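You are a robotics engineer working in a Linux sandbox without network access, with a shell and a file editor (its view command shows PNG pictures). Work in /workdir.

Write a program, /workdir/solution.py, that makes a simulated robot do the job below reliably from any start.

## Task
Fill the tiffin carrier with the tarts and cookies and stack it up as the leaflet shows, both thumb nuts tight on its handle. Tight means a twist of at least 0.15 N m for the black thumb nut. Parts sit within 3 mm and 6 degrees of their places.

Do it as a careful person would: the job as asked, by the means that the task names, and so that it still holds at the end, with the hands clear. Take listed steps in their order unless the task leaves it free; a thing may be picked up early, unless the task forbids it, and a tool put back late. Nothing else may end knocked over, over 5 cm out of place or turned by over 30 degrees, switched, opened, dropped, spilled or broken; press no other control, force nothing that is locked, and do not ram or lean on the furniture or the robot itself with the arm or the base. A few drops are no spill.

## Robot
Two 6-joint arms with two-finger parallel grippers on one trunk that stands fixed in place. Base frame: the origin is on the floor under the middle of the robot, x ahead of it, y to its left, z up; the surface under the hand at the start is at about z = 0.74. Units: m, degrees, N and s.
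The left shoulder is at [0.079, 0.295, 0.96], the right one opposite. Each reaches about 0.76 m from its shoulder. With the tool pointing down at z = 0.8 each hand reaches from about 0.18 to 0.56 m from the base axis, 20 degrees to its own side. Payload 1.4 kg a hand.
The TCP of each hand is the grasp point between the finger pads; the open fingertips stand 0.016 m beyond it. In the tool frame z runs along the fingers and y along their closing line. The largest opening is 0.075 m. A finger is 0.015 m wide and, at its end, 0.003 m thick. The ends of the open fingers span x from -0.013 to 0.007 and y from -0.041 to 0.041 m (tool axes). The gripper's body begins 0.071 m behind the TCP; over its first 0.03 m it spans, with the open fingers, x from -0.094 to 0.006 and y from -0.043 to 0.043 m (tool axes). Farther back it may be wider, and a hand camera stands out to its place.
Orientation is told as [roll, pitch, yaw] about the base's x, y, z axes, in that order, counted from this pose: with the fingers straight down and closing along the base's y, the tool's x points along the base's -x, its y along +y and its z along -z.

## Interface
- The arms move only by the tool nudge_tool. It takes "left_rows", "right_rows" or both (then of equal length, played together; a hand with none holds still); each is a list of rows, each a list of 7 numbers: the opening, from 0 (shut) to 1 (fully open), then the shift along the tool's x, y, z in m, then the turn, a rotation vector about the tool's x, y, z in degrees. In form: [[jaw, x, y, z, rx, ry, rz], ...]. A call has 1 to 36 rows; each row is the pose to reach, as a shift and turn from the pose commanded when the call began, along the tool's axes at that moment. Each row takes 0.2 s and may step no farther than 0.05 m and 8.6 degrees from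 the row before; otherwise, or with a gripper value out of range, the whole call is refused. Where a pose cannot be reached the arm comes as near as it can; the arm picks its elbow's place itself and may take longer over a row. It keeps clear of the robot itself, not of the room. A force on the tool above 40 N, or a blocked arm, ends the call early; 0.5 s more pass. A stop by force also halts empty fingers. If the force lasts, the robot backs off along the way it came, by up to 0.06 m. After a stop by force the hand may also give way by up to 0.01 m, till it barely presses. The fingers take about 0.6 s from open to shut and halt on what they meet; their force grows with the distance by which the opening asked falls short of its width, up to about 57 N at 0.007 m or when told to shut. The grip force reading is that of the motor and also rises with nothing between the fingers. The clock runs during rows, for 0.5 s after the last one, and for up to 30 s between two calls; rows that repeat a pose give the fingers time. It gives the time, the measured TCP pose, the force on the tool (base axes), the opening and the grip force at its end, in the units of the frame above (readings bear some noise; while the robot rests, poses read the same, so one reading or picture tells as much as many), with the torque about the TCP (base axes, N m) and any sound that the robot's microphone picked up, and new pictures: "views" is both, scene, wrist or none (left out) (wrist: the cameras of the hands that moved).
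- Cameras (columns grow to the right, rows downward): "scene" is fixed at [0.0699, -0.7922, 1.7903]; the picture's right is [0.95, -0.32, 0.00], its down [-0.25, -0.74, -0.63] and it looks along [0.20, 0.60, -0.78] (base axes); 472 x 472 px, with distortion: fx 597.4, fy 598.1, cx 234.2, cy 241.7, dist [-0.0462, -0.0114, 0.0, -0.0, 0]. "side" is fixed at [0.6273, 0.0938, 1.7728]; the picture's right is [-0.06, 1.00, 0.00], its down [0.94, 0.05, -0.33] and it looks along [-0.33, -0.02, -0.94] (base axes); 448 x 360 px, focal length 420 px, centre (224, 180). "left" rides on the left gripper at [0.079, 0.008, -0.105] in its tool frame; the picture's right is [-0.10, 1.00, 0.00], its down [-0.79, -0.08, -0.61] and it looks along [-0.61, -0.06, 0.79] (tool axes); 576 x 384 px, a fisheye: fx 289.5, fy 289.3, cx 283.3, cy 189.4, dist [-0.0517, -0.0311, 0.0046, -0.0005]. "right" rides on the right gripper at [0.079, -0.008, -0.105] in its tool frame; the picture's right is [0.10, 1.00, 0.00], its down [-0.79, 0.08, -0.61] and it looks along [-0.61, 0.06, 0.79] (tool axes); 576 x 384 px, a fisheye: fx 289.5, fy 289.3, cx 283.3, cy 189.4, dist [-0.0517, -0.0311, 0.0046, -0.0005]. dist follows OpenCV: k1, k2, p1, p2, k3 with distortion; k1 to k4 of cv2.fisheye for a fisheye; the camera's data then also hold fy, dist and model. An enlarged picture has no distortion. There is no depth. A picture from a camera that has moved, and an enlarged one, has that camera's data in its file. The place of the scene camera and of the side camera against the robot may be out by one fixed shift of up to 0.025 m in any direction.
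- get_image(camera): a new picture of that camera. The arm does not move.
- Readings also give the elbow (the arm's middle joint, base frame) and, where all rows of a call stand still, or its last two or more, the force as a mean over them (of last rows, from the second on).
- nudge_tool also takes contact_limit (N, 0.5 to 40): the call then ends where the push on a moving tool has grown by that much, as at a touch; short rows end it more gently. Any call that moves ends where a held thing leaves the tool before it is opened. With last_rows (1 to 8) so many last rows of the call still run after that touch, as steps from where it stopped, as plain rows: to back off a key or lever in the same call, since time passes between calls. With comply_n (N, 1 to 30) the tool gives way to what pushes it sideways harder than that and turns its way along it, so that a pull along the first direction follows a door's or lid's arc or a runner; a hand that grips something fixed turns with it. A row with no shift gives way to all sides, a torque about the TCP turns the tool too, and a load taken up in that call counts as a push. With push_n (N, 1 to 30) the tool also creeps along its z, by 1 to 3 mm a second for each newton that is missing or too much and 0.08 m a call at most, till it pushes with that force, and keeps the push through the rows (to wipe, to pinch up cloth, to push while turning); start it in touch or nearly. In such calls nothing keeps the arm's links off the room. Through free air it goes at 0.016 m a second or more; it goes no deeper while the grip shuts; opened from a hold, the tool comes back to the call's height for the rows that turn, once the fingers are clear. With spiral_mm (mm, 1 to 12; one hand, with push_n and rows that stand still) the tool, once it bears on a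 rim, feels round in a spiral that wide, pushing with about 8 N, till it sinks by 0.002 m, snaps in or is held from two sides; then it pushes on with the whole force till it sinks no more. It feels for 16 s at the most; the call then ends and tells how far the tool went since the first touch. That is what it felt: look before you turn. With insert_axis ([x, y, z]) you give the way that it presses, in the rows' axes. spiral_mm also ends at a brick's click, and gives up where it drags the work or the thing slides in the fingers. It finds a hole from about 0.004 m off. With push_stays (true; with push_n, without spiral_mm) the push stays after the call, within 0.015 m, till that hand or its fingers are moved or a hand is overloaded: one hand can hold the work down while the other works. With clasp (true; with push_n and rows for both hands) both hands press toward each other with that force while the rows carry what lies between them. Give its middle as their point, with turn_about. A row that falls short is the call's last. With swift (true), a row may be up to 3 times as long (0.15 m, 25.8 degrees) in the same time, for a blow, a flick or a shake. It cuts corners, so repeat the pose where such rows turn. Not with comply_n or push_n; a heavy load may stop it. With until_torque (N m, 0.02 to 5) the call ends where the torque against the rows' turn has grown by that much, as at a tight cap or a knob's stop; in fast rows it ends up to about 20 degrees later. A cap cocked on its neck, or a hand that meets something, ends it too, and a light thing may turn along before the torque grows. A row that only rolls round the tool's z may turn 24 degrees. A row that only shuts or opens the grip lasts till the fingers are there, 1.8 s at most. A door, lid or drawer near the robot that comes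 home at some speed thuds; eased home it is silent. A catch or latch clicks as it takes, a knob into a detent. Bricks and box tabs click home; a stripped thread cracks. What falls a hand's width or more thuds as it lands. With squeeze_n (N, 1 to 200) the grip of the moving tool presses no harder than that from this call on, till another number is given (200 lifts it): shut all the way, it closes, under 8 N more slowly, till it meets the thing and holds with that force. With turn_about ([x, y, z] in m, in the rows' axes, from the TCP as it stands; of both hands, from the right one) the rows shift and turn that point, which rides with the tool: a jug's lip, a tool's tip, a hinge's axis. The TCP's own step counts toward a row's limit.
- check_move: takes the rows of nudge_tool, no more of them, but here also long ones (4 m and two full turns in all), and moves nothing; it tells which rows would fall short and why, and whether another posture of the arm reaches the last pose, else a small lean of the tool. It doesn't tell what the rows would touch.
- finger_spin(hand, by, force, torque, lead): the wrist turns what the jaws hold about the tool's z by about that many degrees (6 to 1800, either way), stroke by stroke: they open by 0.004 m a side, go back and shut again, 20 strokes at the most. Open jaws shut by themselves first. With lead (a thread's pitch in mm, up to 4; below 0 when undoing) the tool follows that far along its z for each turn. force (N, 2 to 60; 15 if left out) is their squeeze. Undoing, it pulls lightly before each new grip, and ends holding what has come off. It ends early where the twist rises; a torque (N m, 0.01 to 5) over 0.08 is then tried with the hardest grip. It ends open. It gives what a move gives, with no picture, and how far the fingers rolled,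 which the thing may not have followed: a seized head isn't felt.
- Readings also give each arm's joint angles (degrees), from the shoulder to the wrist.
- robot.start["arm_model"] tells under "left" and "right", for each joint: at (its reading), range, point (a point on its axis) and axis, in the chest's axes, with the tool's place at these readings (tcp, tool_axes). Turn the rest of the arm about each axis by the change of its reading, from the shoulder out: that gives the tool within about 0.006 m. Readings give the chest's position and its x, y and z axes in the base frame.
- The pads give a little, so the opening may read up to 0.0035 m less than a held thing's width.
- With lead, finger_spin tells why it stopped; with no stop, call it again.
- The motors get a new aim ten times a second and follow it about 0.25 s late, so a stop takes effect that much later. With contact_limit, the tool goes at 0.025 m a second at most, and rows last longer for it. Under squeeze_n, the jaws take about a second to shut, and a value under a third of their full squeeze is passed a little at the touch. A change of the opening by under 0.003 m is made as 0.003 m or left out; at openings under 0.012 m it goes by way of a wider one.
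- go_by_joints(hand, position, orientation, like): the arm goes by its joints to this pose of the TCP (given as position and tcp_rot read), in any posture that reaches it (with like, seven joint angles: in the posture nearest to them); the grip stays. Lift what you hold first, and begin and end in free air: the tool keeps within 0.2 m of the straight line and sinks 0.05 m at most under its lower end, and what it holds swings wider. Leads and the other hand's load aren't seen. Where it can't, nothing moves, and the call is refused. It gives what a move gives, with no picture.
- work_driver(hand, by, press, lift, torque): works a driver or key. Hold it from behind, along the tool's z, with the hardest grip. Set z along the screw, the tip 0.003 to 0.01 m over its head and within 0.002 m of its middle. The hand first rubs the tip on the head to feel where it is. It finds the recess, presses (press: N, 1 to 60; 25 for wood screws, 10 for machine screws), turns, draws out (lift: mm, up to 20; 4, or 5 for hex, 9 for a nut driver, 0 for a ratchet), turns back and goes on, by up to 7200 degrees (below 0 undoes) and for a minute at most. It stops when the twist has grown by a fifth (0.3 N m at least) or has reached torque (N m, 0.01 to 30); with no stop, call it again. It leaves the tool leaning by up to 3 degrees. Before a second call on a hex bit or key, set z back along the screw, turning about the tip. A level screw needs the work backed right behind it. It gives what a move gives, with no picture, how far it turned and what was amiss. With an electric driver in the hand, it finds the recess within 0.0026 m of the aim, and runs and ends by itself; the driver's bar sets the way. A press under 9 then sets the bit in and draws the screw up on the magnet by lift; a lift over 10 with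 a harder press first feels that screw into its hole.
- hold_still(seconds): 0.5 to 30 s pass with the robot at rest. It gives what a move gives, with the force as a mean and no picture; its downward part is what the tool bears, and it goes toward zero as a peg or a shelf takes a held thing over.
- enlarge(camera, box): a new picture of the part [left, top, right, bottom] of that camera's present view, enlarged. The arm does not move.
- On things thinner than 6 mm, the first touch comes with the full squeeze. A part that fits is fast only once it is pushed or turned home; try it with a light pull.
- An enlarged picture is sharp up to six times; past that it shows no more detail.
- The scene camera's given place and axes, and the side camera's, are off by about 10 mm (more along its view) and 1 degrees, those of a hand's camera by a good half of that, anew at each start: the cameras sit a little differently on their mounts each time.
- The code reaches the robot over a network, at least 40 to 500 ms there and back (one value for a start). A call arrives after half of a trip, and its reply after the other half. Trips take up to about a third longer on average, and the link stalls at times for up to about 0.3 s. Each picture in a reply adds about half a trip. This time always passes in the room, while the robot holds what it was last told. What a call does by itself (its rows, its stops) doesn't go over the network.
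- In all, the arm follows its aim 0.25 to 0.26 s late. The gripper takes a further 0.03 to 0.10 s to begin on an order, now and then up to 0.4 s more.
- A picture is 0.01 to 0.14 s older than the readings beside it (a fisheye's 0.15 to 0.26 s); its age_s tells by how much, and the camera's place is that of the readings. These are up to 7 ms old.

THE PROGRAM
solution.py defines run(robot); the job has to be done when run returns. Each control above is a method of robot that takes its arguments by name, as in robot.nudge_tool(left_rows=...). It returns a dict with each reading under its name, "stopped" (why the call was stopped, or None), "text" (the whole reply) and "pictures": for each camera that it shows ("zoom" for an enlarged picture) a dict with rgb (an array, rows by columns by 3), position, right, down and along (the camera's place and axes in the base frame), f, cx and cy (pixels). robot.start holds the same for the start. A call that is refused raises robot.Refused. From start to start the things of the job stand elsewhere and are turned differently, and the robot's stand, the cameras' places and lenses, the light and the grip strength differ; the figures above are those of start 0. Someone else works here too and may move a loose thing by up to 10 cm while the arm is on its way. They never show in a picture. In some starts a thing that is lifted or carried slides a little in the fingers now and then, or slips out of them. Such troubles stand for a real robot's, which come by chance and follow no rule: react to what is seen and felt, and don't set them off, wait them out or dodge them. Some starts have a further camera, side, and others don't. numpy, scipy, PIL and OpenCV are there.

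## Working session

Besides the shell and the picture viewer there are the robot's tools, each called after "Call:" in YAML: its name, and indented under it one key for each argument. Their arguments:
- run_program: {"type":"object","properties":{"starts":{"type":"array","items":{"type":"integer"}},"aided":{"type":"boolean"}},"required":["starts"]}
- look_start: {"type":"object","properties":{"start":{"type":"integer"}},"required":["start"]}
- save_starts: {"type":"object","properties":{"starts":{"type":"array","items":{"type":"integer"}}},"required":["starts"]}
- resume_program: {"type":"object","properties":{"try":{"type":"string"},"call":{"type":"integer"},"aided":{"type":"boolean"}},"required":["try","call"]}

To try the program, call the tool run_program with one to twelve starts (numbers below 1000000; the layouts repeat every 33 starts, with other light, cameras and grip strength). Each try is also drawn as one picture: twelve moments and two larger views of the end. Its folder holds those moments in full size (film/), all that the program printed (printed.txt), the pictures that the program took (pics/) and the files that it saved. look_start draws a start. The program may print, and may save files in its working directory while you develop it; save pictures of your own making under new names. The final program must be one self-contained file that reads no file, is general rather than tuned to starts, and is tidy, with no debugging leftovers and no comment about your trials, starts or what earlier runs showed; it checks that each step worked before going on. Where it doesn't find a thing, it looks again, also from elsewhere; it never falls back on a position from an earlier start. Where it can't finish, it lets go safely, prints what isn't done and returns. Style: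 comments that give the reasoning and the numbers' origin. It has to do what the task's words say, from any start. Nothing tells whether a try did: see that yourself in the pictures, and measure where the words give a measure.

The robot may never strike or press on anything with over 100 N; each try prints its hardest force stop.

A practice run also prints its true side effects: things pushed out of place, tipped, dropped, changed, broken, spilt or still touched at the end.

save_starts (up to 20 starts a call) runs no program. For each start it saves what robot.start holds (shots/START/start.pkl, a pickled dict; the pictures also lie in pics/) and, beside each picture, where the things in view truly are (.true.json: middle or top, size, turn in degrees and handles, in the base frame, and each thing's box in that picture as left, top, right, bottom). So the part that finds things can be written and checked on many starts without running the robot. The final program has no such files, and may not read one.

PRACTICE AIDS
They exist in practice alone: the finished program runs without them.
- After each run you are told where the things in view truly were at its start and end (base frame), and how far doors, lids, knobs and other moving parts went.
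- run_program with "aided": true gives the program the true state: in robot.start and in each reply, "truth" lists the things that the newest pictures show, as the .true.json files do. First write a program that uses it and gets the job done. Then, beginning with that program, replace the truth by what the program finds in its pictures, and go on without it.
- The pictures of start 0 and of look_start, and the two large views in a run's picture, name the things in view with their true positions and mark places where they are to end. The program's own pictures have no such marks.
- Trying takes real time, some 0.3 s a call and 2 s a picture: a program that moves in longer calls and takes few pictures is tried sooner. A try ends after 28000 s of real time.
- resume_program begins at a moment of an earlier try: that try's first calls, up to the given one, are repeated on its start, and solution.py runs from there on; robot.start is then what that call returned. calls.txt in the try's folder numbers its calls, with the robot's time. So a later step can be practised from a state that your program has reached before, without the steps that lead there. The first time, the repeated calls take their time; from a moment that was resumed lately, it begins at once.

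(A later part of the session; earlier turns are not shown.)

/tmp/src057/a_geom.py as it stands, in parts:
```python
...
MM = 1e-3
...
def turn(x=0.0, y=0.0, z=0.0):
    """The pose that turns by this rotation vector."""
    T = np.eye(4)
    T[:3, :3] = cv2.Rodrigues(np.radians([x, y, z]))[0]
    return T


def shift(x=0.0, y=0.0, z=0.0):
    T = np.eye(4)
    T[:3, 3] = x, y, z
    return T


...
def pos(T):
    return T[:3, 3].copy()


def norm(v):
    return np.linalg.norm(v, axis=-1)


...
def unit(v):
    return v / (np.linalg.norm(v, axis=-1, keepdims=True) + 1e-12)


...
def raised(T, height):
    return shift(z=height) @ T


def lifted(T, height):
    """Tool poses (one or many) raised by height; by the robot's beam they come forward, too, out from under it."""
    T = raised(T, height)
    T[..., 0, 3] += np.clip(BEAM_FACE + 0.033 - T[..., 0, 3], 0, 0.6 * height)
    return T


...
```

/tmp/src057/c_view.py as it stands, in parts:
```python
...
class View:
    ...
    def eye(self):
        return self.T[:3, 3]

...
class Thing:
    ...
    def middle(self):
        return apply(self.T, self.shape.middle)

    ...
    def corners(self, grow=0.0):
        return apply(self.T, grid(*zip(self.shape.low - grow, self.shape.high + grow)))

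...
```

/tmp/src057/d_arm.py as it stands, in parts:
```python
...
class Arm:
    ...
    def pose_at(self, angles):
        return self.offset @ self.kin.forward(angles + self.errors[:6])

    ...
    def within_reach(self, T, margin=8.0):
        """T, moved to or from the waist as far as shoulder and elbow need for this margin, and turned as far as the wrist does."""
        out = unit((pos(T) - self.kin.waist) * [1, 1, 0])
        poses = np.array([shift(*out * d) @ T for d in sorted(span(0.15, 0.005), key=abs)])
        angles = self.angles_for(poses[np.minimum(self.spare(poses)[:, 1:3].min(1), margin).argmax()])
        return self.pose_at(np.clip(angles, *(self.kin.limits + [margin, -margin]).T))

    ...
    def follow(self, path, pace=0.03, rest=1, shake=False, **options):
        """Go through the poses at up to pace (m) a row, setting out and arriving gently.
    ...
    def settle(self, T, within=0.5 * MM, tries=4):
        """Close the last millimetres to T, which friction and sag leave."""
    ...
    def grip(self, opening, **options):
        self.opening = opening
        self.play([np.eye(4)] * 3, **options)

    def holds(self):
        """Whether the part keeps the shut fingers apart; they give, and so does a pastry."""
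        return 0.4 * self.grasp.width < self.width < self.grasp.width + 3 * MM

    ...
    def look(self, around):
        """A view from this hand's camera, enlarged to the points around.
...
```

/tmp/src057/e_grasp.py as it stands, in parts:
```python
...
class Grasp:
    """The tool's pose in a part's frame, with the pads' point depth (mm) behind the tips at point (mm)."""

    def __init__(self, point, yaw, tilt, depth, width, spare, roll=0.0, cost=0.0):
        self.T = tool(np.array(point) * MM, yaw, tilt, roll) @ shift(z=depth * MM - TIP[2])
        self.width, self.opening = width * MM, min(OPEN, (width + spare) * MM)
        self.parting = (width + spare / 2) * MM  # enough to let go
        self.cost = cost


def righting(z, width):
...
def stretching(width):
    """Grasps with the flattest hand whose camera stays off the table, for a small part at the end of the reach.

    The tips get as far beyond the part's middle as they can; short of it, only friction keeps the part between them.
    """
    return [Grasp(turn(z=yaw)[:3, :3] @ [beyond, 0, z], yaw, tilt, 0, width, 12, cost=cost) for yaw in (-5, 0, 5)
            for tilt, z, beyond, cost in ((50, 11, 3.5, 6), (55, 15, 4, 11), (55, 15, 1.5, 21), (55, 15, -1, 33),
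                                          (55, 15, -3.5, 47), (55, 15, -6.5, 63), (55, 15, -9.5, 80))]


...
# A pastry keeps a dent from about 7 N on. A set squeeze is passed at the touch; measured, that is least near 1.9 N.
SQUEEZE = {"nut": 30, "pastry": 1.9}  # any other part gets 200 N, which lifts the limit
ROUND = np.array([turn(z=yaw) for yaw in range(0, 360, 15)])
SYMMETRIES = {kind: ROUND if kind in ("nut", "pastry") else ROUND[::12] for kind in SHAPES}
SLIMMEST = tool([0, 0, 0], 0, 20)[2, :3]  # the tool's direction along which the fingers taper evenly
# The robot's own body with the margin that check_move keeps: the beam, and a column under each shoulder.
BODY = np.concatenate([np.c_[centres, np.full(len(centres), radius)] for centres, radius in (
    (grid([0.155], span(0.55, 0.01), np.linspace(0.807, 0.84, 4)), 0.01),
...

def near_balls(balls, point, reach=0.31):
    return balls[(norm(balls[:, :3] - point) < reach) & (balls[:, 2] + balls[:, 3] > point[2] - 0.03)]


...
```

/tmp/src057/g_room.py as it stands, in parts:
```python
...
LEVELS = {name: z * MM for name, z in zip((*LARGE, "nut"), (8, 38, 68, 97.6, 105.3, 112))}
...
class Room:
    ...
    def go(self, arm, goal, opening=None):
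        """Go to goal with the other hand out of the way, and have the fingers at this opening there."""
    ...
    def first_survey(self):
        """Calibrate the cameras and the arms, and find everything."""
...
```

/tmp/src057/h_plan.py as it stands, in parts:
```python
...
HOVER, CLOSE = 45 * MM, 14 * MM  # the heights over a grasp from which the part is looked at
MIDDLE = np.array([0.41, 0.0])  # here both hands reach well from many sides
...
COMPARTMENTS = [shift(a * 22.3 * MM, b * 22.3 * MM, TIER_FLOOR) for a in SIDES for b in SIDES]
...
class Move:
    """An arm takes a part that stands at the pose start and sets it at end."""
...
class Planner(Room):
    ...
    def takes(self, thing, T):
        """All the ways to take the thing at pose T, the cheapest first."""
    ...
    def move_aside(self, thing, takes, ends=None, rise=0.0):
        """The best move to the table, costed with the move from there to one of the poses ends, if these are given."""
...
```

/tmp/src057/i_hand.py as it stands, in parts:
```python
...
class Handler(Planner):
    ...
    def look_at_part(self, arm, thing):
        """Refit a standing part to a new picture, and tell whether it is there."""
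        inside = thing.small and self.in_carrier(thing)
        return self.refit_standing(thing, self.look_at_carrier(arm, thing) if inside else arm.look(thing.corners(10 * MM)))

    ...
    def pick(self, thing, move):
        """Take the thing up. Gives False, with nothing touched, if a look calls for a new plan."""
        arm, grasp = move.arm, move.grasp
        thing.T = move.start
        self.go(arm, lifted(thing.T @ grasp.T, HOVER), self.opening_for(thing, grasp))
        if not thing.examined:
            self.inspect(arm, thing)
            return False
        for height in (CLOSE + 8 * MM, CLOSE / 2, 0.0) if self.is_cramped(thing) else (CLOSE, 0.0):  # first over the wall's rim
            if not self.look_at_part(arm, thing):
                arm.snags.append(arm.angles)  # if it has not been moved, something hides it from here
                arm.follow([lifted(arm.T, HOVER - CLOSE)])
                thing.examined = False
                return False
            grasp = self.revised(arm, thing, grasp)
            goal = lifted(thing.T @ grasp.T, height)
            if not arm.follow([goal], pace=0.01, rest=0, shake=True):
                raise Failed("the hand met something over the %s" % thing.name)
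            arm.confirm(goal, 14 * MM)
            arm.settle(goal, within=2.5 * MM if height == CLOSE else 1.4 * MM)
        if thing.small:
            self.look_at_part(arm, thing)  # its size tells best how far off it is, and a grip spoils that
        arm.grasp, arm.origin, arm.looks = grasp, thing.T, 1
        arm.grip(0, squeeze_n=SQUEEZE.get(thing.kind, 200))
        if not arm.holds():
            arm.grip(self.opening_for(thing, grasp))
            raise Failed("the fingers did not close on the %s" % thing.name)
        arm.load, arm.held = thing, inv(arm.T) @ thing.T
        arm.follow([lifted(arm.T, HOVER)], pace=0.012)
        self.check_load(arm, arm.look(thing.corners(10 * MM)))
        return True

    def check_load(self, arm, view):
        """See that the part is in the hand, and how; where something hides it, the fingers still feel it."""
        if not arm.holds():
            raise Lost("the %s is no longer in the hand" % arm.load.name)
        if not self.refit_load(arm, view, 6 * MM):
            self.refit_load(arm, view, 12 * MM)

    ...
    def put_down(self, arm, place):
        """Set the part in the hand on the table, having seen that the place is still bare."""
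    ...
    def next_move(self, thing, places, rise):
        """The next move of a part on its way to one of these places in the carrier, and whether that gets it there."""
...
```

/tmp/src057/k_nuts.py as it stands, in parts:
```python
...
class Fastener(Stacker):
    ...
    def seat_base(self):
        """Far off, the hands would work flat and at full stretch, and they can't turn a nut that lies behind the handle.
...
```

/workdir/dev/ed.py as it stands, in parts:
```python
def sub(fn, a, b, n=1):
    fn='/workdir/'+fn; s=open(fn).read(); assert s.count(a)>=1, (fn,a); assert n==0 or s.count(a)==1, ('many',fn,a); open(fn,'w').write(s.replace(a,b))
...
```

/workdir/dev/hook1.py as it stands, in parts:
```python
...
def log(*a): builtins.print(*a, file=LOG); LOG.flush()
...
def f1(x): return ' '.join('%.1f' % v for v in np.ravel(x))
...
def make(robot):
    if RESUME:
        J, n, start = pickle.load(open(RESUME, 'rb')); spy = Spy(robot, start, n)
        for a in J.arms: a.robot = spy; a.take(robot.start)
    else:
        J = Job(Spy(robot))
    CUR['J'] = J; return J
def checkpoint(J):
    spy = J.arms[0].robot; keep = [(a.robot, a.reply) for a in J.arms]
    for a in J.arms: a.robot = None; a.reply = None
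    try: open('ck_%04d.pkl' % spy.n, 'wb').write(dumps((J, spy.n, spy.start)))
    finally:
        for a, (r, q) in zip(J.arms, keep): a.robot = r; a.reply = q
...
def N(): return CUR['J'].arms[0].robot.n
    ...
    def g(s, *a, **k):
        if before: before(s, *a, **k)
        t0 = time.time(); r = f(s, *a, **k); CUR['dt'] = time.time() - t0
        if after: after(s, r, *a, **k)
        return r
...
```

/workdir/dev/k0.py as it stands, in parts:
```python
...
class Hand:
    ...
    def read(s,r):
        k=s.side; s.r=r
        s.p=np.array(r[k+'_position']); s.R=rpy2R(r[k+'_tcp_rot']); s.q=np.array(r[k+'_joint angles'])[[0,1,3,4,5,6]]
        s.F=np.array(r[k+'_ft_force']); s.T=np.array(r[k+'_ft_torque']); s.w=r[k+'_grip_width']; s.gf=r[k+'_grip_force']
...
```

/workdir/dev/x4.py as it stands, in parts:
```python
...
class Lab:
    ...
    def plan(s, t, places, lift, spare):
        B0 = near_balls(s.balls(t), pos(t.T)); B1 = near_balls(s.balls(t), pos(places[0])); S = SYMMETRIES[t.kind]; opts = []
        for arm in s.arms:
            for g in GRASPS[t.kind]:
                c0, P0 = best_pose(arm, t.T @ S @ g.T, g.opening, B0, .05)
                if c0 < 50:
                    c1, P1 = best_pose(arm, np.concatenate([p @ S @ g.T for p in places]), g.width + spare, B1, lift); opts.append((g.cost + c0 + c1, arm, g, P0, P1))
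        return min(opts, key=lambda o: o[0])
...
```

```bash
cd /workdir; export OMP_NUM_THREADS=1; grep -h "^RES" runs/052_*/log.txt | awk '{n[$3]++; if ($9>30) f[$3]++} END {for (k in n) print k, n[k], f[k]+0}'; grep -h " pick .* tilt 5[3-9] ->" runs/05[5-7]_*/log.txt runs/049_*/log.txt | grep "pick \(nut\|cashew\|chocolate\|pineapple\)" | awk '{print $3,int($5/10)*10,int($6/10)*10,$10}' | sort | uniq -c | sort -k3n | head -30; cat dev/x28.py dev/x15.py; sed -n 1,200p dev/hook1.py | cut -c1-200 | head -70
```

```text
1.0 1015 0
1.3 1040 0
1.9 472 0
      1 nut 650 10 right
      1 cashew 670 610 left
      1 cashew 670 620 left
      1 cashew 670 630 left
      1 cashew 670 640 left
      3 cashew 680 630 left
      4 cashew 700 10 left
      1 cashew 710 20 left
      2 cashew 710 0 right
      2 nut 710 -30 right
      4 cashew 710 10 left
RESUME = '/workdir/runs/049_start141/ck_0085.pkl'
def run(robot):
    job = make(robot)
    job.open_steps()[0][1]()
    job.open_steps()[0][1]()
    print('The carrier', job.stacked)
for _n in ('put_in', 'stack', 'review', 'start_nut', 'run_down', 'seat_base', 'first_survey', 'recover', 'tighten'):
    wrap_method(Job, _n, (lambda n: lambda s, *a, **k: (checkpoint(s) if n != 'first_survey' else 0, log('=====', n, [x for x in a if isinstance(x, str)], N())))(_n))
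wrap_method(Job, 'review', None, lambda s, r, *a: log('   filling', ' | '.join(f1(pos(T) * 1000) for T in s.filling), ' off:', ' | '.join(f1(pos(inv(s.carrier.T) @ t.T) * 1000) for t in s.loose if s.in_carrier(t))))
def print(*a, **k):
    log(*a)
    if str(a[0]).startswith(('Setback', 'Not done', 'The carrier')): _print(N(), *a)
def run(robot):
    job, troubles = make(robot), (Failed, robot.Refused, ValueError, IndexError)
    if globals().get('BEFORE'): BEFORE(job)
    job.do(troubles)
    job.withdraw(troubles)
    undone = [words for words, _ in job.open_steps()]
    print("Not done: %s." % ", ".join(undone) if undone else "The carrier is filled and stacked, and both nuts are tight.")
# ---- development only: logging and checkpoints ----
import os, glob, builtins
VERBOSE = False
RESUME = None
LOG = open('log.txt', 'w')
def log(*a): builtins.print(*a, file=LOG); LOG.flush()
_print = builtins.print
def print(*a, **k): log(*a)
def f1(x): return ' '.join('%.1f' % v for v in np.ravel(x))
CUR = {}
def make(robot):
    if RESUME:
        J, n, start = pickle.load(open(RESUME, 'rb')); spy = Spy(robot, start, n)
        for a in J.arms: a.robot = spy; a.take(robot.start)
    else:
        J = Job(Spy(robot))
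    CUR['J'] = J; return J
def checkpoint(J):
    spy = J.arms[0].robot; keep = [(a.robot, a.reply) for a in J.arms]
    for a in J.arms: a.robot = None; a.reply = None
    try: open('ck_%04d.pkl' % spy.n, 'wb').write(dumps((J, spy.n, spy.start)))
    finally:
        for a, (r, q) in zip(J.arms, keep): a.robot = r; a.reply = q
import io, sys, types
_mod = types.ModuleType('sol'); sys.modules['sol'] = _mod
for _k, _c in list(globals().items()):
    if isinstance(_c, type) and _c.__module__ == Thing.__module__ and _k != 'Thing': _c.__module__ = 'sol'; setattr(_mod, _k, _c)
Thing.__module__ = 'sol'; _mod.Thing = Thing
dumps = pickle.dumps
def N(): return CUR['J'].arms[0].robot.n
_fit = fit
def fit(thing, views, spread, others=(), steps=None, blur=0.7 * MM):
    T, s = _fit(thing, views, spread, others, steps, blur); CUR['fit'] = T, s; return T, s
_refit = refit
def refit(thing, view, spread, steps, others=(), least=SEEN):
    T0 = thing.T; ok = _refit(thing, view, spread, steps, others, least); T, s = CUR['fit']
    log('   %d fit %s %.2f d %s%s' % (N(), thing.name, s, f1(d6(T0, T)), '' if ok else '  FAILED'))
    tr = CUR['J'].arms[0].robot.last.get('truth'); C = CUR['J'].carrier
    if tr and thing.kind == 'pastry':
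        tr = tr['things'] if isinstance(tr, dict) else tr
        base = [t for t in tr if 'base' in t['name']]; m = apply(T, [0, 0, .0107])
        if base: CUR['base'] = np.array(base[0]['centre']) - [0, 0, .063]
        if 'base' in CUR and norm(m[:2] - pos(C.T)[:2]) < .07:
            e = min(((m - pos(C.T)) - (np.array(t['centre']) - CUR['base']) for t in tr), key=norm); w = unit(m - view.eye)
            log('        vs truth %s along %.1f' % (f1(e * 1000), e @ w * 1000))
    view.drawn = getattr(view, 'drawn', []) + [thing.at(T)]
    overlay(view, view.drawn[-3:], '%04d' % N())
    return ok
_examine = examine
def examine(thing, view, others=()):
    t0 = time.time(); r = _examine(thing, view, others); overlay(view, [r[0]], '%04d' % N())
    d = dict(view.__dict__, arm=types.SimpleNamespace(table_tint=view.arm.table_tint), edge_maps={}, log=None, drawn=[])
    open('e_%04d_%d.pkl' % (N(), len(glob.glob('e_%04d*' % N()))), 'wb').write(dumps((thing, d, others, r)))
    log('   %d examine %s doubt %.2f -> %s lean %.0f score %.2f lead %.2f d %s (%.1fs)' % (N(), thing.name, thing.doubt, r[0].name, lean(r[0].T), r[1], r[2], f1((r[0].middle - thing.middle) * 1000), t
_examine_large = examine_large
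def examine_large(thing, view, others=()):
    r = _examine_large(thing, view, others); overlay(view, [r[0]], '%04d' % N())
    log('   %d examine %s lean %.0f score %.2f lead %.2f d %s' % (N(), thing.name, lean(r[0].T), r[1], r[2], f1(d6(thing.T, r[0].T)))); return r
def wrap_method(cls, name, before=None, after=None):
    f = getattr(cls, name)
    def g(s, *a, **k):
        if before: before(s, *a, **k)
        t0 = time.time(); r = f(s, *a, **k); CUR['dt'] = time.time() - t0
        if after: after(s, r, *a, **k)
        return r
    setattr(cls, name, g)
_follow = Arm.follow
def follow(a, path, *p, **k):
    r = _follow(a, path, *p, **k); d = d6(path[-1] @ shift(*TIP), a.T @ shift(*TIP))
    CALLS.write('      follow %s off %s\n' % ('shake' if k.get('shake') else '', f1(d))); return r
```

```bash
cd /workdir; export OMP_NUM_THREADS=1; grep -n "SQUEEZE" src/*.py | cut -c1-160; python - <<'E'
exec(open('dev/ed.py').read())
sub('src/e_grasp.py','''roll=0.0, cost=0.0):
        self.T =''','''roll=0.0, cost=0.0, short=False):
        self.T =''')
sub('src/e_grasp.py','''        self.cost = cost
''','''        self.cost = cost
        self.short = short  # the tips don't get to the part's middle, so they can only push it
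''')
sub('src/e_grasp.py','''    The tips get as far beyond the part's middle as they can; short of it, only friction keeps the part between them.
    """
    return [Grasp(turn(z=yaw)[:3, :3] @ [beyond, 0, z], yaw, tilt, 0, width, 12, cost=cost) for yaw in (-5, 0, 5)
            for tilt, z, beyond, cost in ((50, 11, 3.5, 6), (55, 15, 4, 11), (55, 15, 1.5, 21), (55, 15, -1, 33),
                                          (55, 15, -3.5, 47), (55, 15, -6.5, 63), (55, 15, -9.5, 80))]''','''    The tips get as far beyond the part's middle as they can.
    """
    kinds = [(50, 11, 3.5, 6)] + [(55, 15, beyond, 35 - 6 * beyond) for beyond in (4, 1.5, -1, -3, -5, -7, -10, -14)]
    return [Grasp(turn(z=yaw)[:3, :3] @ [beyond, 0, z], yaw, tilt, 0, width, 12, cost=cost, short=beyond < 0)
            for yaw in (-5, 0, 5) for tilt, z, beyond, cost in kinds]''')
sub('src/e_grasp.py','''SQUEEZE = {"nut": 30, "pastry": 1.9}  # any other part gets 200 N, which lifts the limit
''','''SQUEEZE = {"nut": 30, "pastry": 1.9}  # any other part gets 200 N, which lifts the limit
# The fingers shut by a further 3 mm or more whenever a hold falls under 0.6 of the set squeeze. That can dent a
# pastry, so once it is held the squeeze is set to its least.
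KEEP = dict(SQUEEZE, pastry=1)
STRIDE = 1.62 * MM  # under a light squeeze the fingers shut by so much a tick, and stop at the end of one
''')
sub('src/e_grasp.py','''def near_balls(''','''def in_step(opening, width):
    """The opening near this one from which the last stride ends 2.5 mm into a pastry; less makes too light a hold."""
    return opening - math.remainder(opening - width + 2.5 * MM, STRIDE)


def near_balls(''')
sub('src/d_arm.py','''    def holds(self):''','''    def open_exactly(self, opening):
        """The fingers stop up to 0.7 mm off, anew each time, and make no step under 3 mm; so they go in and out till it is right."""
        for _ in range(6):
            if abs(self.width - opening) < 0.23 * MM:
                break
            self.grip(opening - 5 * MM)
            self.grip(opening)

    def holds(self):''')
sub('src/i_hand.py','''        for height in (CLOSE + 8 * MM, CLOSE / 2, 0.0) if''','''        if thing.kind == "pastry":
            arm.open_exactly(in_step(arm.opening, grasp.width))
        for height in (CLOSE + 8 * MM, CLOSE / 2, 0.0) if''')
sub('src/i_hand.py','''        if thing.small:
            self.look_at_part(arm, thing)  # its size''','''        if grasp.short:
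            self.sweep(arm, thing)
            return False
        if thing.small:
            self.look_at_part(arm, thing)  # its size''')
sub('src/i_hand.py','''        arm.follow([lifted(arm.T, HOVER)], pace=0.012)
        self.check_load(arm, arm.look(thing.corners(10 * MM)))
        return True
''','''        arm.follow([lifted(arm.T, HOVER)], pace=0.012, squeeze_n=KEEP.get(thing.kind, 200))
        self.check_load(arm, arm.look(thing.corners(10 * MM)))
        return True

    def sweep(self, arm, thing):
        """Shutting would squeeze the part out of reach. A turn of the waist pushes it 20 mm aside, nearer to the other arm."""
        start, way = arm.angles, np.eye(6)[0] * (1 if arm.side == "right" else -1)
        pushed, backed = (arm.pose_at(start + way * degrees) for degrees in (2.1, 1.7))  # a degree is 12.5 mm out there
        thing.T = shift(*unit(pos(pushed) - pos(arm.T)) * 20 * MM) @ thing.T
        arm.follow([pushed], pace=0.004, rest=2)
        arm.follow([backed, arm.within_reach(lifted(backed, HOVER))], pace=0.008, rest=0, shake=True)
        thing.examined = self.look_at_part(arm, thing)
''')
sub('src/i_hand.py','''"""Take the thing up. Gives False, with nothing touched, if a look calls for a new plan."""''','''"""Take the thing up. Gives False, with the hand empty, if a new plan is called for."""''')
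E
cat > dev/x31.py <<'E'
def run(robot):
    J = make(robot); J.first_survey()
    far = min(J.loose, key=lambda t: norm(t.middle[:2] - [.705, .014]))
    if norm(far.middle[:2] - [.705, .014]) < .01:
        J.seat_base(); checkpoint(J)
        for k in range(8):
            try:
                move, last = J.next_move(far, [raised(T, LEVELS['pink']) for T in COMPARTMENTS], 39 * MM)
                if not move.arm: log('no move'); break
                got = J.pick(far, move); log('PICK', got, f1(pos(far.T) * 1000), move.arm.reply[move.arm.side + '_joint angles'])
                if got:
                    if last: move = J.move_aside(far, [Move(0.0, move.arm, move.arm.grasp)])
                    J.put_down(move.arm, move.end); break
            except Failed as e: log('ERR', e); break
        return
    def st(arm): return '%.1f/%.1f' % (arm.width * 1000, arm.reply[arm.side + '_grip_force'])
    ps = sorted([t for t in J.loose if t.kind == 'pastry' and t.doubt < .1], key=lambda t: norm(pos(t.T)[:2] - MIDDLE)); n = 0
    for t in ps:
        if n >= 42: break
        try:
            t.examined = True; ms = J.takes(t, t.T)
            if not ms or ms[0].cost > 12: continue
            m = ms[0]; arm, g = m.arm, m.grasp; t.T = m.start
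            J.go(arm, raised(t.T @ g.T, HOVER), g.opening)
            if not J.look_at_part(arm, t): continue
            arm.follow([raised(t.T @ g.T, CLOSE)], pace=.01, shake=True, rest=0)
            if not J.look_at_part(arm, t): continue
            P = t.T @ g.T; arm.follow([P], pace=.01, shake=True, rest=0); arm.settle(P, within=1.4 * MM)
            log('VAR', t.name, arm.side)
            for k in range(7):
                n0 = N(); arm.open_exactly(in_step(g.opening, g.width)); w0 = arm.width; tries = (N() - n0) // 2
                t0 = arm.reply['t']; arm.grip(0, squeeze_n=1.9); out = [st(arm), '%.1fs' % (arm.reply['t'] - t0)]; light = arm.width > .0263
                arm.follow([raised(P, .01)], pace=.012, squeeze_n=1); out.append(st(arm))
                for j in range(4 * light): arm.follow([raised(P, .01 + .02 * (j % 2 == 0))], pace=.01, shake=True); out.append(st(arm))
                arm.follow([raised(P, .001)], pace=.01, rest=1); out.append(st(arm))
                arm.grip(g.opening); log('RES', tries, '%.2f' % (w0 * 1000), *out); n += 1
            arm.follow([raised(arm.T, .045)])
        except (Failed, robot.Refused) as e:
            log('ERR', e)
def print(*a, **k): log(*a)
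E
./build.sh dev/hook0.py dev/hook1.py dev/x31.py; python /tmp/t1.py 2>&1 | tail -3
```

```text
src/e_grasp.py:58:SQUEEZE = {"nut": 30, "pastry": 1.9}  # any other part gets 200 N, which lifts the limit
src/i_hand.py:131:        arm.grip(0, squeeze_n=SQUEEZE.get(thing.kind, 200))
right 127.38920944484732 95 yaw 25 tilt 55
77 yaw 25 tilt 55 25.9 87.2 24.3 14.3 90.4 1.1
53 yaw 25 tilt 55 26.1 87.2 24.0 14.7 90.5 1.2
```

```bash
cd /workdir; python - <<'E'
exec(open('dev/ed.py').read())
sub('src/e_grasp.py','''KEEP = dict(SQUEEZE, pastry=1)
''','''CARRYING = {"pastry": {"squeeze_n": 1}}
''')
sub('src/i_hand.py','squeeze_n=KEEP.get(thing.kind, 200))','**CARRYING.get(thing.kind, {}))')
E
./build.sh dev/hook0.py dev/hook1.py dev/x31.py
```

```text
(no output)
```

Call:
run_program:
  starts: [258,225,253,199,259]

```text
start 258: the program ran to its end; ended at 267 s after 103 calls; force stops 0; side effects: none; picture: runs/058_start258/film.png
truly, at the start (base frame, m): tiffin carrier base middle [0.531, 0.14, 0.803], turned -95.0 degrees; green tiffin tier middle [0.392, 0.451, 0.755], turned -4.0 degrees; baked pineapple tart middle [0.36, -0.06, 0.759], turned 87.0 degrees; baked pineapple tart middle [0.504, 0.008, 0.759], turned 130.0 degrees; baked pineapple tart middle [0.332, 0.101, 0.751], turned 119.0 degrees; baked pineapple tart middle [0.457, -0.057, 0.759], turned 144.0 degrees; yellow tiffin tier middle [0.367, 0.299, 0.755], turned 3.0 degrees; chocolate tart middle [0.316, 0.026, 0.751], turned 42.0 degrees; chocolate tart middle [0.308, -0.166, 0.751], turned 87.0 degrees; chocolate tart middle [0.644, 0.215, 0.751], turned 108.0 degrees; chocolate tart middle [0.695, 0.149, 0.751], turned -119.0 degrees; pink tiffin tier middle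 [0.648, 0.518, 0.755], turned 180.0 degrees; cashew cookie middle [0.442, -0.222, 0.751], turned -69.0 degrees; cashew cookie middle [0.632, 0.009, 0.751], turned -81.0 degrees; cashew cookie middle [0.705, 0.014, 0.751], turned 17.0 degrees; cashew cookie middle [0.322, -0.228, 0.751], turned -124.0 degrees
truly, at the end (base frame, m): tiffin carrier base middle [0.423, 0.131, 0.803], turned -90.0 degrees; green tiffin tier middle [0.392, 0.451, 0.755], turned -4.0 degrees; baked pineapple tart middle [0.36, -0.06, 0.759], turned 87.0 degrees; baked pineapple tart middle [0.504, 0.008, 0.759], turned 130.0 degrees; baked pineapple tart middle [0.332, 0.101, 0.751], turned 119.0 degrees; baked pineapple tart middle [0.457, -0.057, 0.759], turned 144.0 degrees; yellow tiffin tier middle [0.367, 0.299, 0.755], turned 3.0 degrees; chocolate tart middle [0.316, 0.026, 0.751], turned 42.0 degrees; chocolate tart middle [0.308, -0.166, 0.751], turned 87.0 degrees; chocolate tart middle [0.644, 0.215, 0.751], turned 108.0 degrees; chocolate tart middle [0.695, 0.149, 0.751], turned -119.0 degrees; pink tiffin tier middle [0.648, 0.518, 0.755], turned 180.0 degrees; cashew cookie middle [0.442, -0.222, 0.751], turned -69.0 degrees; cashew cookie middle [0.632, 0.009, 0.751], turned -81.0 degrees; cashew cookie middle [0.705, 0.014, 0.751], turned 17.0 degrees; cashew cookie middle [0.322, -0.228, 0.751], turned -124.0 degrees

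start 225: the program ran to its end; ended at 222 s after 80 calls; force stops 0; side effects: none; picture: runs/058_start225/film.png
truly, at the start (base frame, m): tiffin carrier base middle [0.531, 0.139, 0.803], turned -95.0 degrees; green tiffin tier middle [0.393, 0.451, 0.755], turned -4.0 degrees; baked pineapple tart middle [0.36, -0.06, 0.759], turned 87.0 degrees; baked pineapple tart middle [0.504, 0.008, 0.759], turned 130.0 degrees; baked pineapple tart middle [0.332, 0.1, 0.751], turned 119.0 degrees; baked pineapple tart middle [0.457, -0.057, 0.759], turned 144.0 degrees; yellow tiffin tier middle [0.367, 0.298, 0.755], turned 3.0 degrees; chocolate tart middle [0.316, 0.026, 0.751], turned 42.0 degrees; chocolate tart middle [0.308, -0.166, 0.751], turned 87.0 degrees; chocolate tart middle [0.644, 0.215, 0.751], turned 108.0 degrees; chocolate tart middle [0.695, 0.149, 0.751], turned -119.0 degrees; pink tiffin tier middle [0.648, 0.518, 0.755], turned 180.0 degrees; cashew cookie middle [0.442, -0.222, 0.751], turned -69.0 degrees; cashew cookie middle [0.632, 0.009, 0.751], turned -81.0 degrees; cashew cookie middle [0.705, 0.013, 0.751], turned 17.0 degrees; cashew cookie middle [0.322, -0.229, 0.751], turned -124.0 degrees
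truly, at the end (base frame, m): tiffin carrier base middle [0.413, 0.125, 0.803], turned -90.0 degrees; green tiffin tier middle [0.393, 0.451, 0.755], turned -4.0 degrees; baked pineapple tart middle [0.36, -0.06, 0.759], turned 87.0 degrees; baked pineapple tart middle [0.504, 0.008, 0.759], turned 130.0 degrees; baked pineapple tart middle [0.332, 0.1, 0.751], turned 119.0 degrees; baked pineapple tart middle [0.457, -0.057, 0.759], turned 144.0 degrees; yellow tiffin tier middle [0.367, 0.298, 0.755], turned 3.0 degrees; chocolate tart middle [0.316, 0.026, 0.751], turned 42.0 degrees; chocolate tart middle [0.308, -0.166, 0.751], turned 87.0 degrees; chocolate tart middle [0.644, 0.215, 0.751], turned 108.0 degrees; chocolate tart middle [0.695, 0.149, 0.751], turned -119.0 degrees; pink tiffin tier middle [0.648, 0.518, 0.755], turned 180.0 degrees; cashew cookie middle [0.442, -0.222, 0.751], turned -69.0 degrees; cashew cookie middle [0.632, 0.009, 0.751], turned -81.0 degrees; cashew cookie middle [0.705, 0.013, 0.751], turned 17.0 degrees; cashew cookie middle [0.322, -0.229, 0.751], turned -124.0 degrees

start 253: the program ran to its end; ended at 1030 s after 553 calls; force stops 0; side effects: tiffin chocolate2 broken; picture: runs/058_start253/film.png
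truly, at the start (base frame, m): tiffin carrier base middle [0.466, 0.011, 0.803], turned -96.0 degrees; green tiffin tier middle [0.298, 0.311, 0.755], turned -114.0 degrees; baked pineapple tart middle [0.543, -0.225, 0.751], turned -156.0 degrees; baked pineapple tart middle [0.327, -0.366, 0.751], turned 23.0 degrees; baked pineapple tart middle [0.362, -0.063, 0.751], turned 76.0 degrees; baked pineapple tart middle [0.429, -0.19, 0.759], turned -2.0 degrees; yellow tiffin tier middle [0.295, 0.15, 0.755], turned 0.0 degrees; chocolate tart middle [0.199, -0.236, 0.751], turned 19.0 degrees; chocolate tart middle [0.221, -0.147, 0.751], turned 22.0 degrees; chocolate tart middle [0.336, -0.214, 0.759], turned 102.0 degrees; chocolate tart middle [0.274, -0.353, 0.751], turned 15.0 degrees; pink tiffin tier middle [0.502, 0.309, 0.755], turned 90.0 degrees; cashew cookie middle [0.251, 0.048, 0.751], turned -141.0 degrees; cashew cookie middle [0.564, -0.164, 0.751], turned 2.0 degrees; cashew cookie middle [0.355, -0.144, 0.759], turned -137.0 degrees; cashew cookie middle [0.234, -0.265, 0.754], turned -89.0 degrees
truly, at the end (base frame, m): tiffin carrier base middle [0.466, 0.011, 0.803], turned -96.0 degrees; green tiffin tier middle [0.298, 0.311, 0.755], turned -114.0 degrees; baked pineapple tart middle [0.543, -0.225, 0.751], turned -156.0 degrees; baked pineapple tart middle [0.327, -0.366, 0.751], turned 23.0 degrees; baked pineapple tart middle [0.366, -0.015, 0.751], turned 75.0 degrees; baked pineapple tart middle [0.429, -0.19, 0.759], turned -2.0 degrees; yellow tiffin tier middle [0.295, 0.15, 0.755], turned 0.0 degrees; chocolate tart middle [0.199, -0.236, 0.751], turned 19.0 degrees; chocolate tart middle [0.225, -0.145, 0.751], turned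 22.0 degrees; chocolate tart middle [0.344, -0.211, 0.758], turned 98.0 degrees; chocolate tart middle [0.274, -0.353, 0.751], turned 15.0 degrees; pink tiffin tier middle [0.502, 0.309, 0.755], turned 90.0 degrees; cashew cookie middle [0.264, 0.069, 0.751], turned -124.0 degrees; cashew cookie middle [0.569, -0.163, 0.751], turned -2.0 degrees; cashew cookie middle [0.361, -0.142, 0.759], turned -137.0 degrees; cashew cookie middle [0.234, -0.265, 0.754], turned -89.0 degrees

start 199: the program ran to its end; ended at 1034 s after 583 calls; force stops 0; side effects: tiffin pineapple2 broken; tiffin chocolate0 broken; tiffin cashew0 broken; picture: runs/058_start199/film.png
truly, at the start (base frame, m): tiffin carrier base middle [0.414, 0.1, 0.803], turned -95.0 degrees; green tiffin tier middle [0.261, 0.447, 0.755], turned 89.0 degrees; baked pineapple tart middle [0.625, -0.089, 0.751], turned 69.0 degrees; baked pineapple tart middle [0.548, 0.031, 0.751], turned 16.0 degrees; baked pineapple tart middle [0.539, -0.036, 0.751], turned -165.0 degrees; baked pineapple tart middle [0.454, -0.167, 0.759], turned 131.0 degrees; yellow tiffin tier middle [0.304, 0.275, 0.755], turned 6.0 degrees; chocolate tart middle [0.199, -0.117, 0.751], turned 159.0 degrees; chocolate tart middle [0.348, -0.245, 0.751], turned -47.0 degrees; chocolate tart middle [0.347, -0.036, 0.759], turned -97.0 degrees; chocolate tart middle [0.557, -0.178, 0.751], turned 80.0 degrees; pink tiffin tier middle [0.498, 0.415, 0.755], turned -2.0 degrees; cashew cookie middle [0.341, -0.159, 0.759], turned -115.0 degrees; cashew cookie middle [0.445, -0.017, 0.759], turned 178.0 degrees; cashew cookie middle [0.23, -0.247, 0.751], turned -28.0 degrees; cashew cookie middle [0.275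, -0.132, 0.759], turned -56.0 degrees
truly, at the end (base frame, m): tiffin carrier base middle [0.414, 0.1, 0.803], turned -95.0 degrees; green tiffin tier middle [0.261, 0.447, 0.755], turned 89.0 degrees; baked pineapple tart middle [0.648, -0.081, 0.751], turned 77.0 degrees; baked pineapple tart middle [0.569, 0.043, 0.751], turned 18.0 degrees; baked pineapple tart middle [0.558, -0.068, 0.751], turned -156.0 degrees; baked pineapple tart middle [0.454, -0.167, 0.759], turned 131.0 degrees; yellow tiffin tier middle [0.304, 0.275, 0.755], turned 6.0 degrees; chocolate tart middle [0.198, -0.116, 0.75], turned 152.0 degrees; chocolate tart middle [0.348, -0.245, 0.751], turned -47.0 degrees; chocolate tart middle [0.347, -0.036, 0.759], turned -97.0 degrees; chocolate tart middle [0.564, -0.176, 0.751], turned 81.0 degrees; pink tiffin tier middle [0.498, 0.415, 0.755], turned -2.0 degrees; cashew cookie middle [0.347, -0.155, 0.759], turned -116.0 degrees; cashew cookie middle [0.445, -0.017, 0.759], turned 178.0 degrees; cashew cookie middle [0.23, -0.247, 0.751], turned -28.0 degrees; cashew cookie middle [0.275, -0.132, 0.759], turned -56.0 degrees

start 259: the program ran to its end; ended at 1118 s after 640 calls; force stops 0; side effects: tiffin pineapple1 broken; picture: runs/058_start259/film.png
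truly, at the start (base frame, m): tiffin carrier base middle [0.461, 0.043, 0.803], turned -97.0 degrees; green tiffin tier middle [0.253, 0.35, 0.755], turned 87.0 degrees; baked pineapple tart middle [0.289, -0.328, 0.751], turned 155.0 degrees; baked pineapple tart middle [0.57, -0.081, 0.751], turned 135.0 degrees; baked pineapple tart middle [0.398, -0.213, 0.759], turned 21.0 degrees; baked pineapple tart middle [0.569, 0.059, 0.751], turned 105.0 degrees; yellow tiffin tier middle [0.293, 0.174, 0.755], turned -6.0 degrees; chocolate tart middle [0.304, -0.17, 0.759], turned -81.0 degrees; chocolate tart middle [0.292, -0.09, 0.759], turned -3.0 degrees; chocolate tart middle [0.353, -0.289, 0.751], turned -84.0 degrees; chocolate tart middle [0.214, 0.037, 0.751], turned -128.0 degrees; pink tiffin tier middle [0.451, 0.376, 0.755], turned 146.0 degrees; cashew cookie middle [0.22, -0.243, 0.751], turned 90.0 degrees; cashew cookie middle [0.497, -0.199, 0.755], turned -178.0 degrees; cashew cookie middle [0.211, -0.066, 0.751], turned 116.0 degrees; cashew cookie middle [0.549, -0.162, 0.751], turned -13.0 degrees
truly, at the end (base frame, m): tiffin carrier base middle [0.461, 0.043, 0.803], turned -97.0 degrees; green tiffin tier middle [0.253, 0.35, 0.755], turned 87.0 degrees; baked pineapple tart middle [0.289, -0.328, 0.751], turned 155.0 degrees; baked pineapple tart middle [0.591, -0.074, 0.751], turned 130.0 degrees; baked pineapple tart middle [0.398, -0.213, 0.759], turned 21.0 degrees; baked pineapple tart middle [0.575, 0.058, 0.751], turned 104.0 degrees; yellow tiffin tier middle [0.293, 0.174, 0.755], turned -6.0 degrees; chocolate tart middle [0.304, -0.17, 0.759], turned -81.0 degrees; chocolate tart middle [0.292, -0.09, 0.759], turned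 -3.0 degrees; chocolate tart middle [0.354, -0.29, 0.751], turned -84.0 degrees; chocolate tart middle [0.222, 0.044, 0.751], turned -129.0 degrees; pink tiffin tier middle [0.451, 0.376, 0.755], turned 146.0 degrees; cashew cookie middle [0.223, -0.242, 0.751], turned 89.0 degrees; cashew cookie middle [0.497, -0.199, 0.755], turned -178.0 degrees; cashew cookie middle [0.211, -0.066, 0.751], turned 116.0 degrees; cashew cookie middle [0.556, -0.16, 0.751], turned -13.0 degrees
```

```bash
cd /workdir; grep -h "^RES\|^VAR" runs/058_start253/log.txt | cut -c1-200 | head -60
```

```text
VAR pineapple left
RES 6 40.90 24.6/3.6 2.1s 24.8/3.3 24.8/3.2
RES 4 41.60 25.3/3.0 2.0s 25.3/2.8 25.3/3.2
RES 0 41.40 25.1/2.9 2.0s 25.1/3.2 25.1/3.2
RES 6 41.20 24.8/2.9 2.0s 24.8/3.5 24.8/3.7
RES 6 41.90 25.3/2.6 2.0s 25.5/2.8 25.5/2.5
RES 0 41.40 26.7/1.5 2.1s 26.7/1.4 26.7/1.7 26.7/2.0 26.7/1.4 26.7/1.4 26.7/1.9
RES 0 41.60 26.9/1.1 2.0s 26.9/1.9 26.9/1.3 26.9/0.9 26.9/1.4 26.9/1.3 26.9/1.6
VAR cashew right
RES 6 40.90 24.8/3.9 2.0s 24.8/3.5 24.8/3.0
RES 6 41.90 25.3/2.7 2.0s 25.3/2.6 25.3/2.9
RES 0 41.40 26.9/1.5 2.0s 26.9/1.4 26.9/1.1 26.9/1.9 26.9/1.6 26.9/2.1 26.9/1.2
RES 5 41.60 26.9/1.2 2.0s 26.9/2.0 26.9/1.6 26.9/1.7 26.9/1.0 26.9/0.8 26.9/1.5
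RES 6 41.90 25.5/2.6 2.0s 25.5/2.4 25.5/2.4
RES 0 41.40 25.3/2.8 2.0s 25.3/2.7 25.3/3.2
RES 2 41.40 25.1/3.7 2.1s 25.1/3.3 25.1/2.7
VAR cashew right
RES 6 40.90 26.5/1.6 2.2s 26.5/1.7 26.5/1.5 26.5/2.2 26.5/1.5 26.5/1.5 26.5/1.6
RES 0 41.40 25.1/2.8 2.1s 25.3/3.3 25.3/2.7
RES 6 41.20 26.7/1.6 2.2s 26.7/1.7 26.7/1.3 26.7/1.5 26.7/1.5 26.7/1.2 26.7/1.8
RES 0 41.60 25.3/2.4 2.0s 25.3/3.2 25.3/2.9
RES 6 41.20 26.7/1.5 2.4s 26.7/1.5 26.7/1.4 26.7/1.5 26.7/1.7 26.7/1.4 26.7/1.3
RES 0 41.60 25.3/3.0 2.0s 25.3/2.7 25.3/2.7
RES 1 41.40 0.0/22.6 3.6s 0.0/22.3 0.0/22.0
VAR cashew right
RES 0 41.60 25.3/3.6 2.0s 25.3/3.1 25.3/3.2
RES 0 41.40 25.1/3.2 2.1s 25.3/3.6 25.3/3.4
RES 6 41.20 24.8/3.4 2.0s 25.1/3.6 25.1/3.6
RES 6 41.90 25.5/3.0 2.1s 25.5/2.9 25.5/2.8
RES 0 41.60 25.3/2.5 2.0s 25.3/2.6 25.3/3.1
RES 0 41.40 22.1/5.3 2.7s 22.1/5.1 22.1/4.9
RES 6 40.90 26.5/1.4 2.0s 26.5/1.4 26.5/1.8 26.5/1.8 26.5/2.0 26.5/1.9 26.5/0.6
VAR chocolate right
RES 0 41.40 25.3/3.0 2.1s 25.3/3.5 25.3/3.1
RES 2 41.40 25.1/3.3 2.1s 25.1/2.8 25.1/3.2
RES 6 41.90 25.5/2.5 2.0s 25.5/2.9 25.5/2.5
RES 0 41.40 25.1/3.0 2.0s 22.5/17.7 18.2/5.3
RES 6 41.20 18.4/5.0 2.9s 18.9/5.0 18.9/5.5
RES 6 41.90 21.4/1.6 2.4s 21.4/1.2 21.4/1.4
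RES 0 41.40 18.4/5.9 2.9s 18.6/5.7 18.6/4.8
VAR chocolate right
RES 0 41.60 25.3/3.0 2.0s 25.3/3.3 25.3/3.6
RES 0 41.40 26.9/1.7 1.8s 26.9/2.1 26.9/1.8 26.9/1.6 26.9/1.8 26.9/1.9 26.9/1.4
RES 6 41.90 25.3/3.0 2.1s 25.3/2.6 25.5/3.0
RES 0 41.40 26.9/1.6 2.2s 26.9/2.3 26.9/1.8 26.9/1.5 26.9/1.7 26.9/2.1 26.9/1.2
RES 6 41.90 25.5/2.7 2.0s 25.5/3.2 25.5/3.1
RES 0 41.40 26.9/1.5 2.0s 26.9/1.9 26.9/2.1 26.9/1.8 26.9/1.3 26.9/1.5 26.9/2.1
RES 6 42.10 25.5/3.1 2.0s 25.5/2.5 25.5/3.2
```

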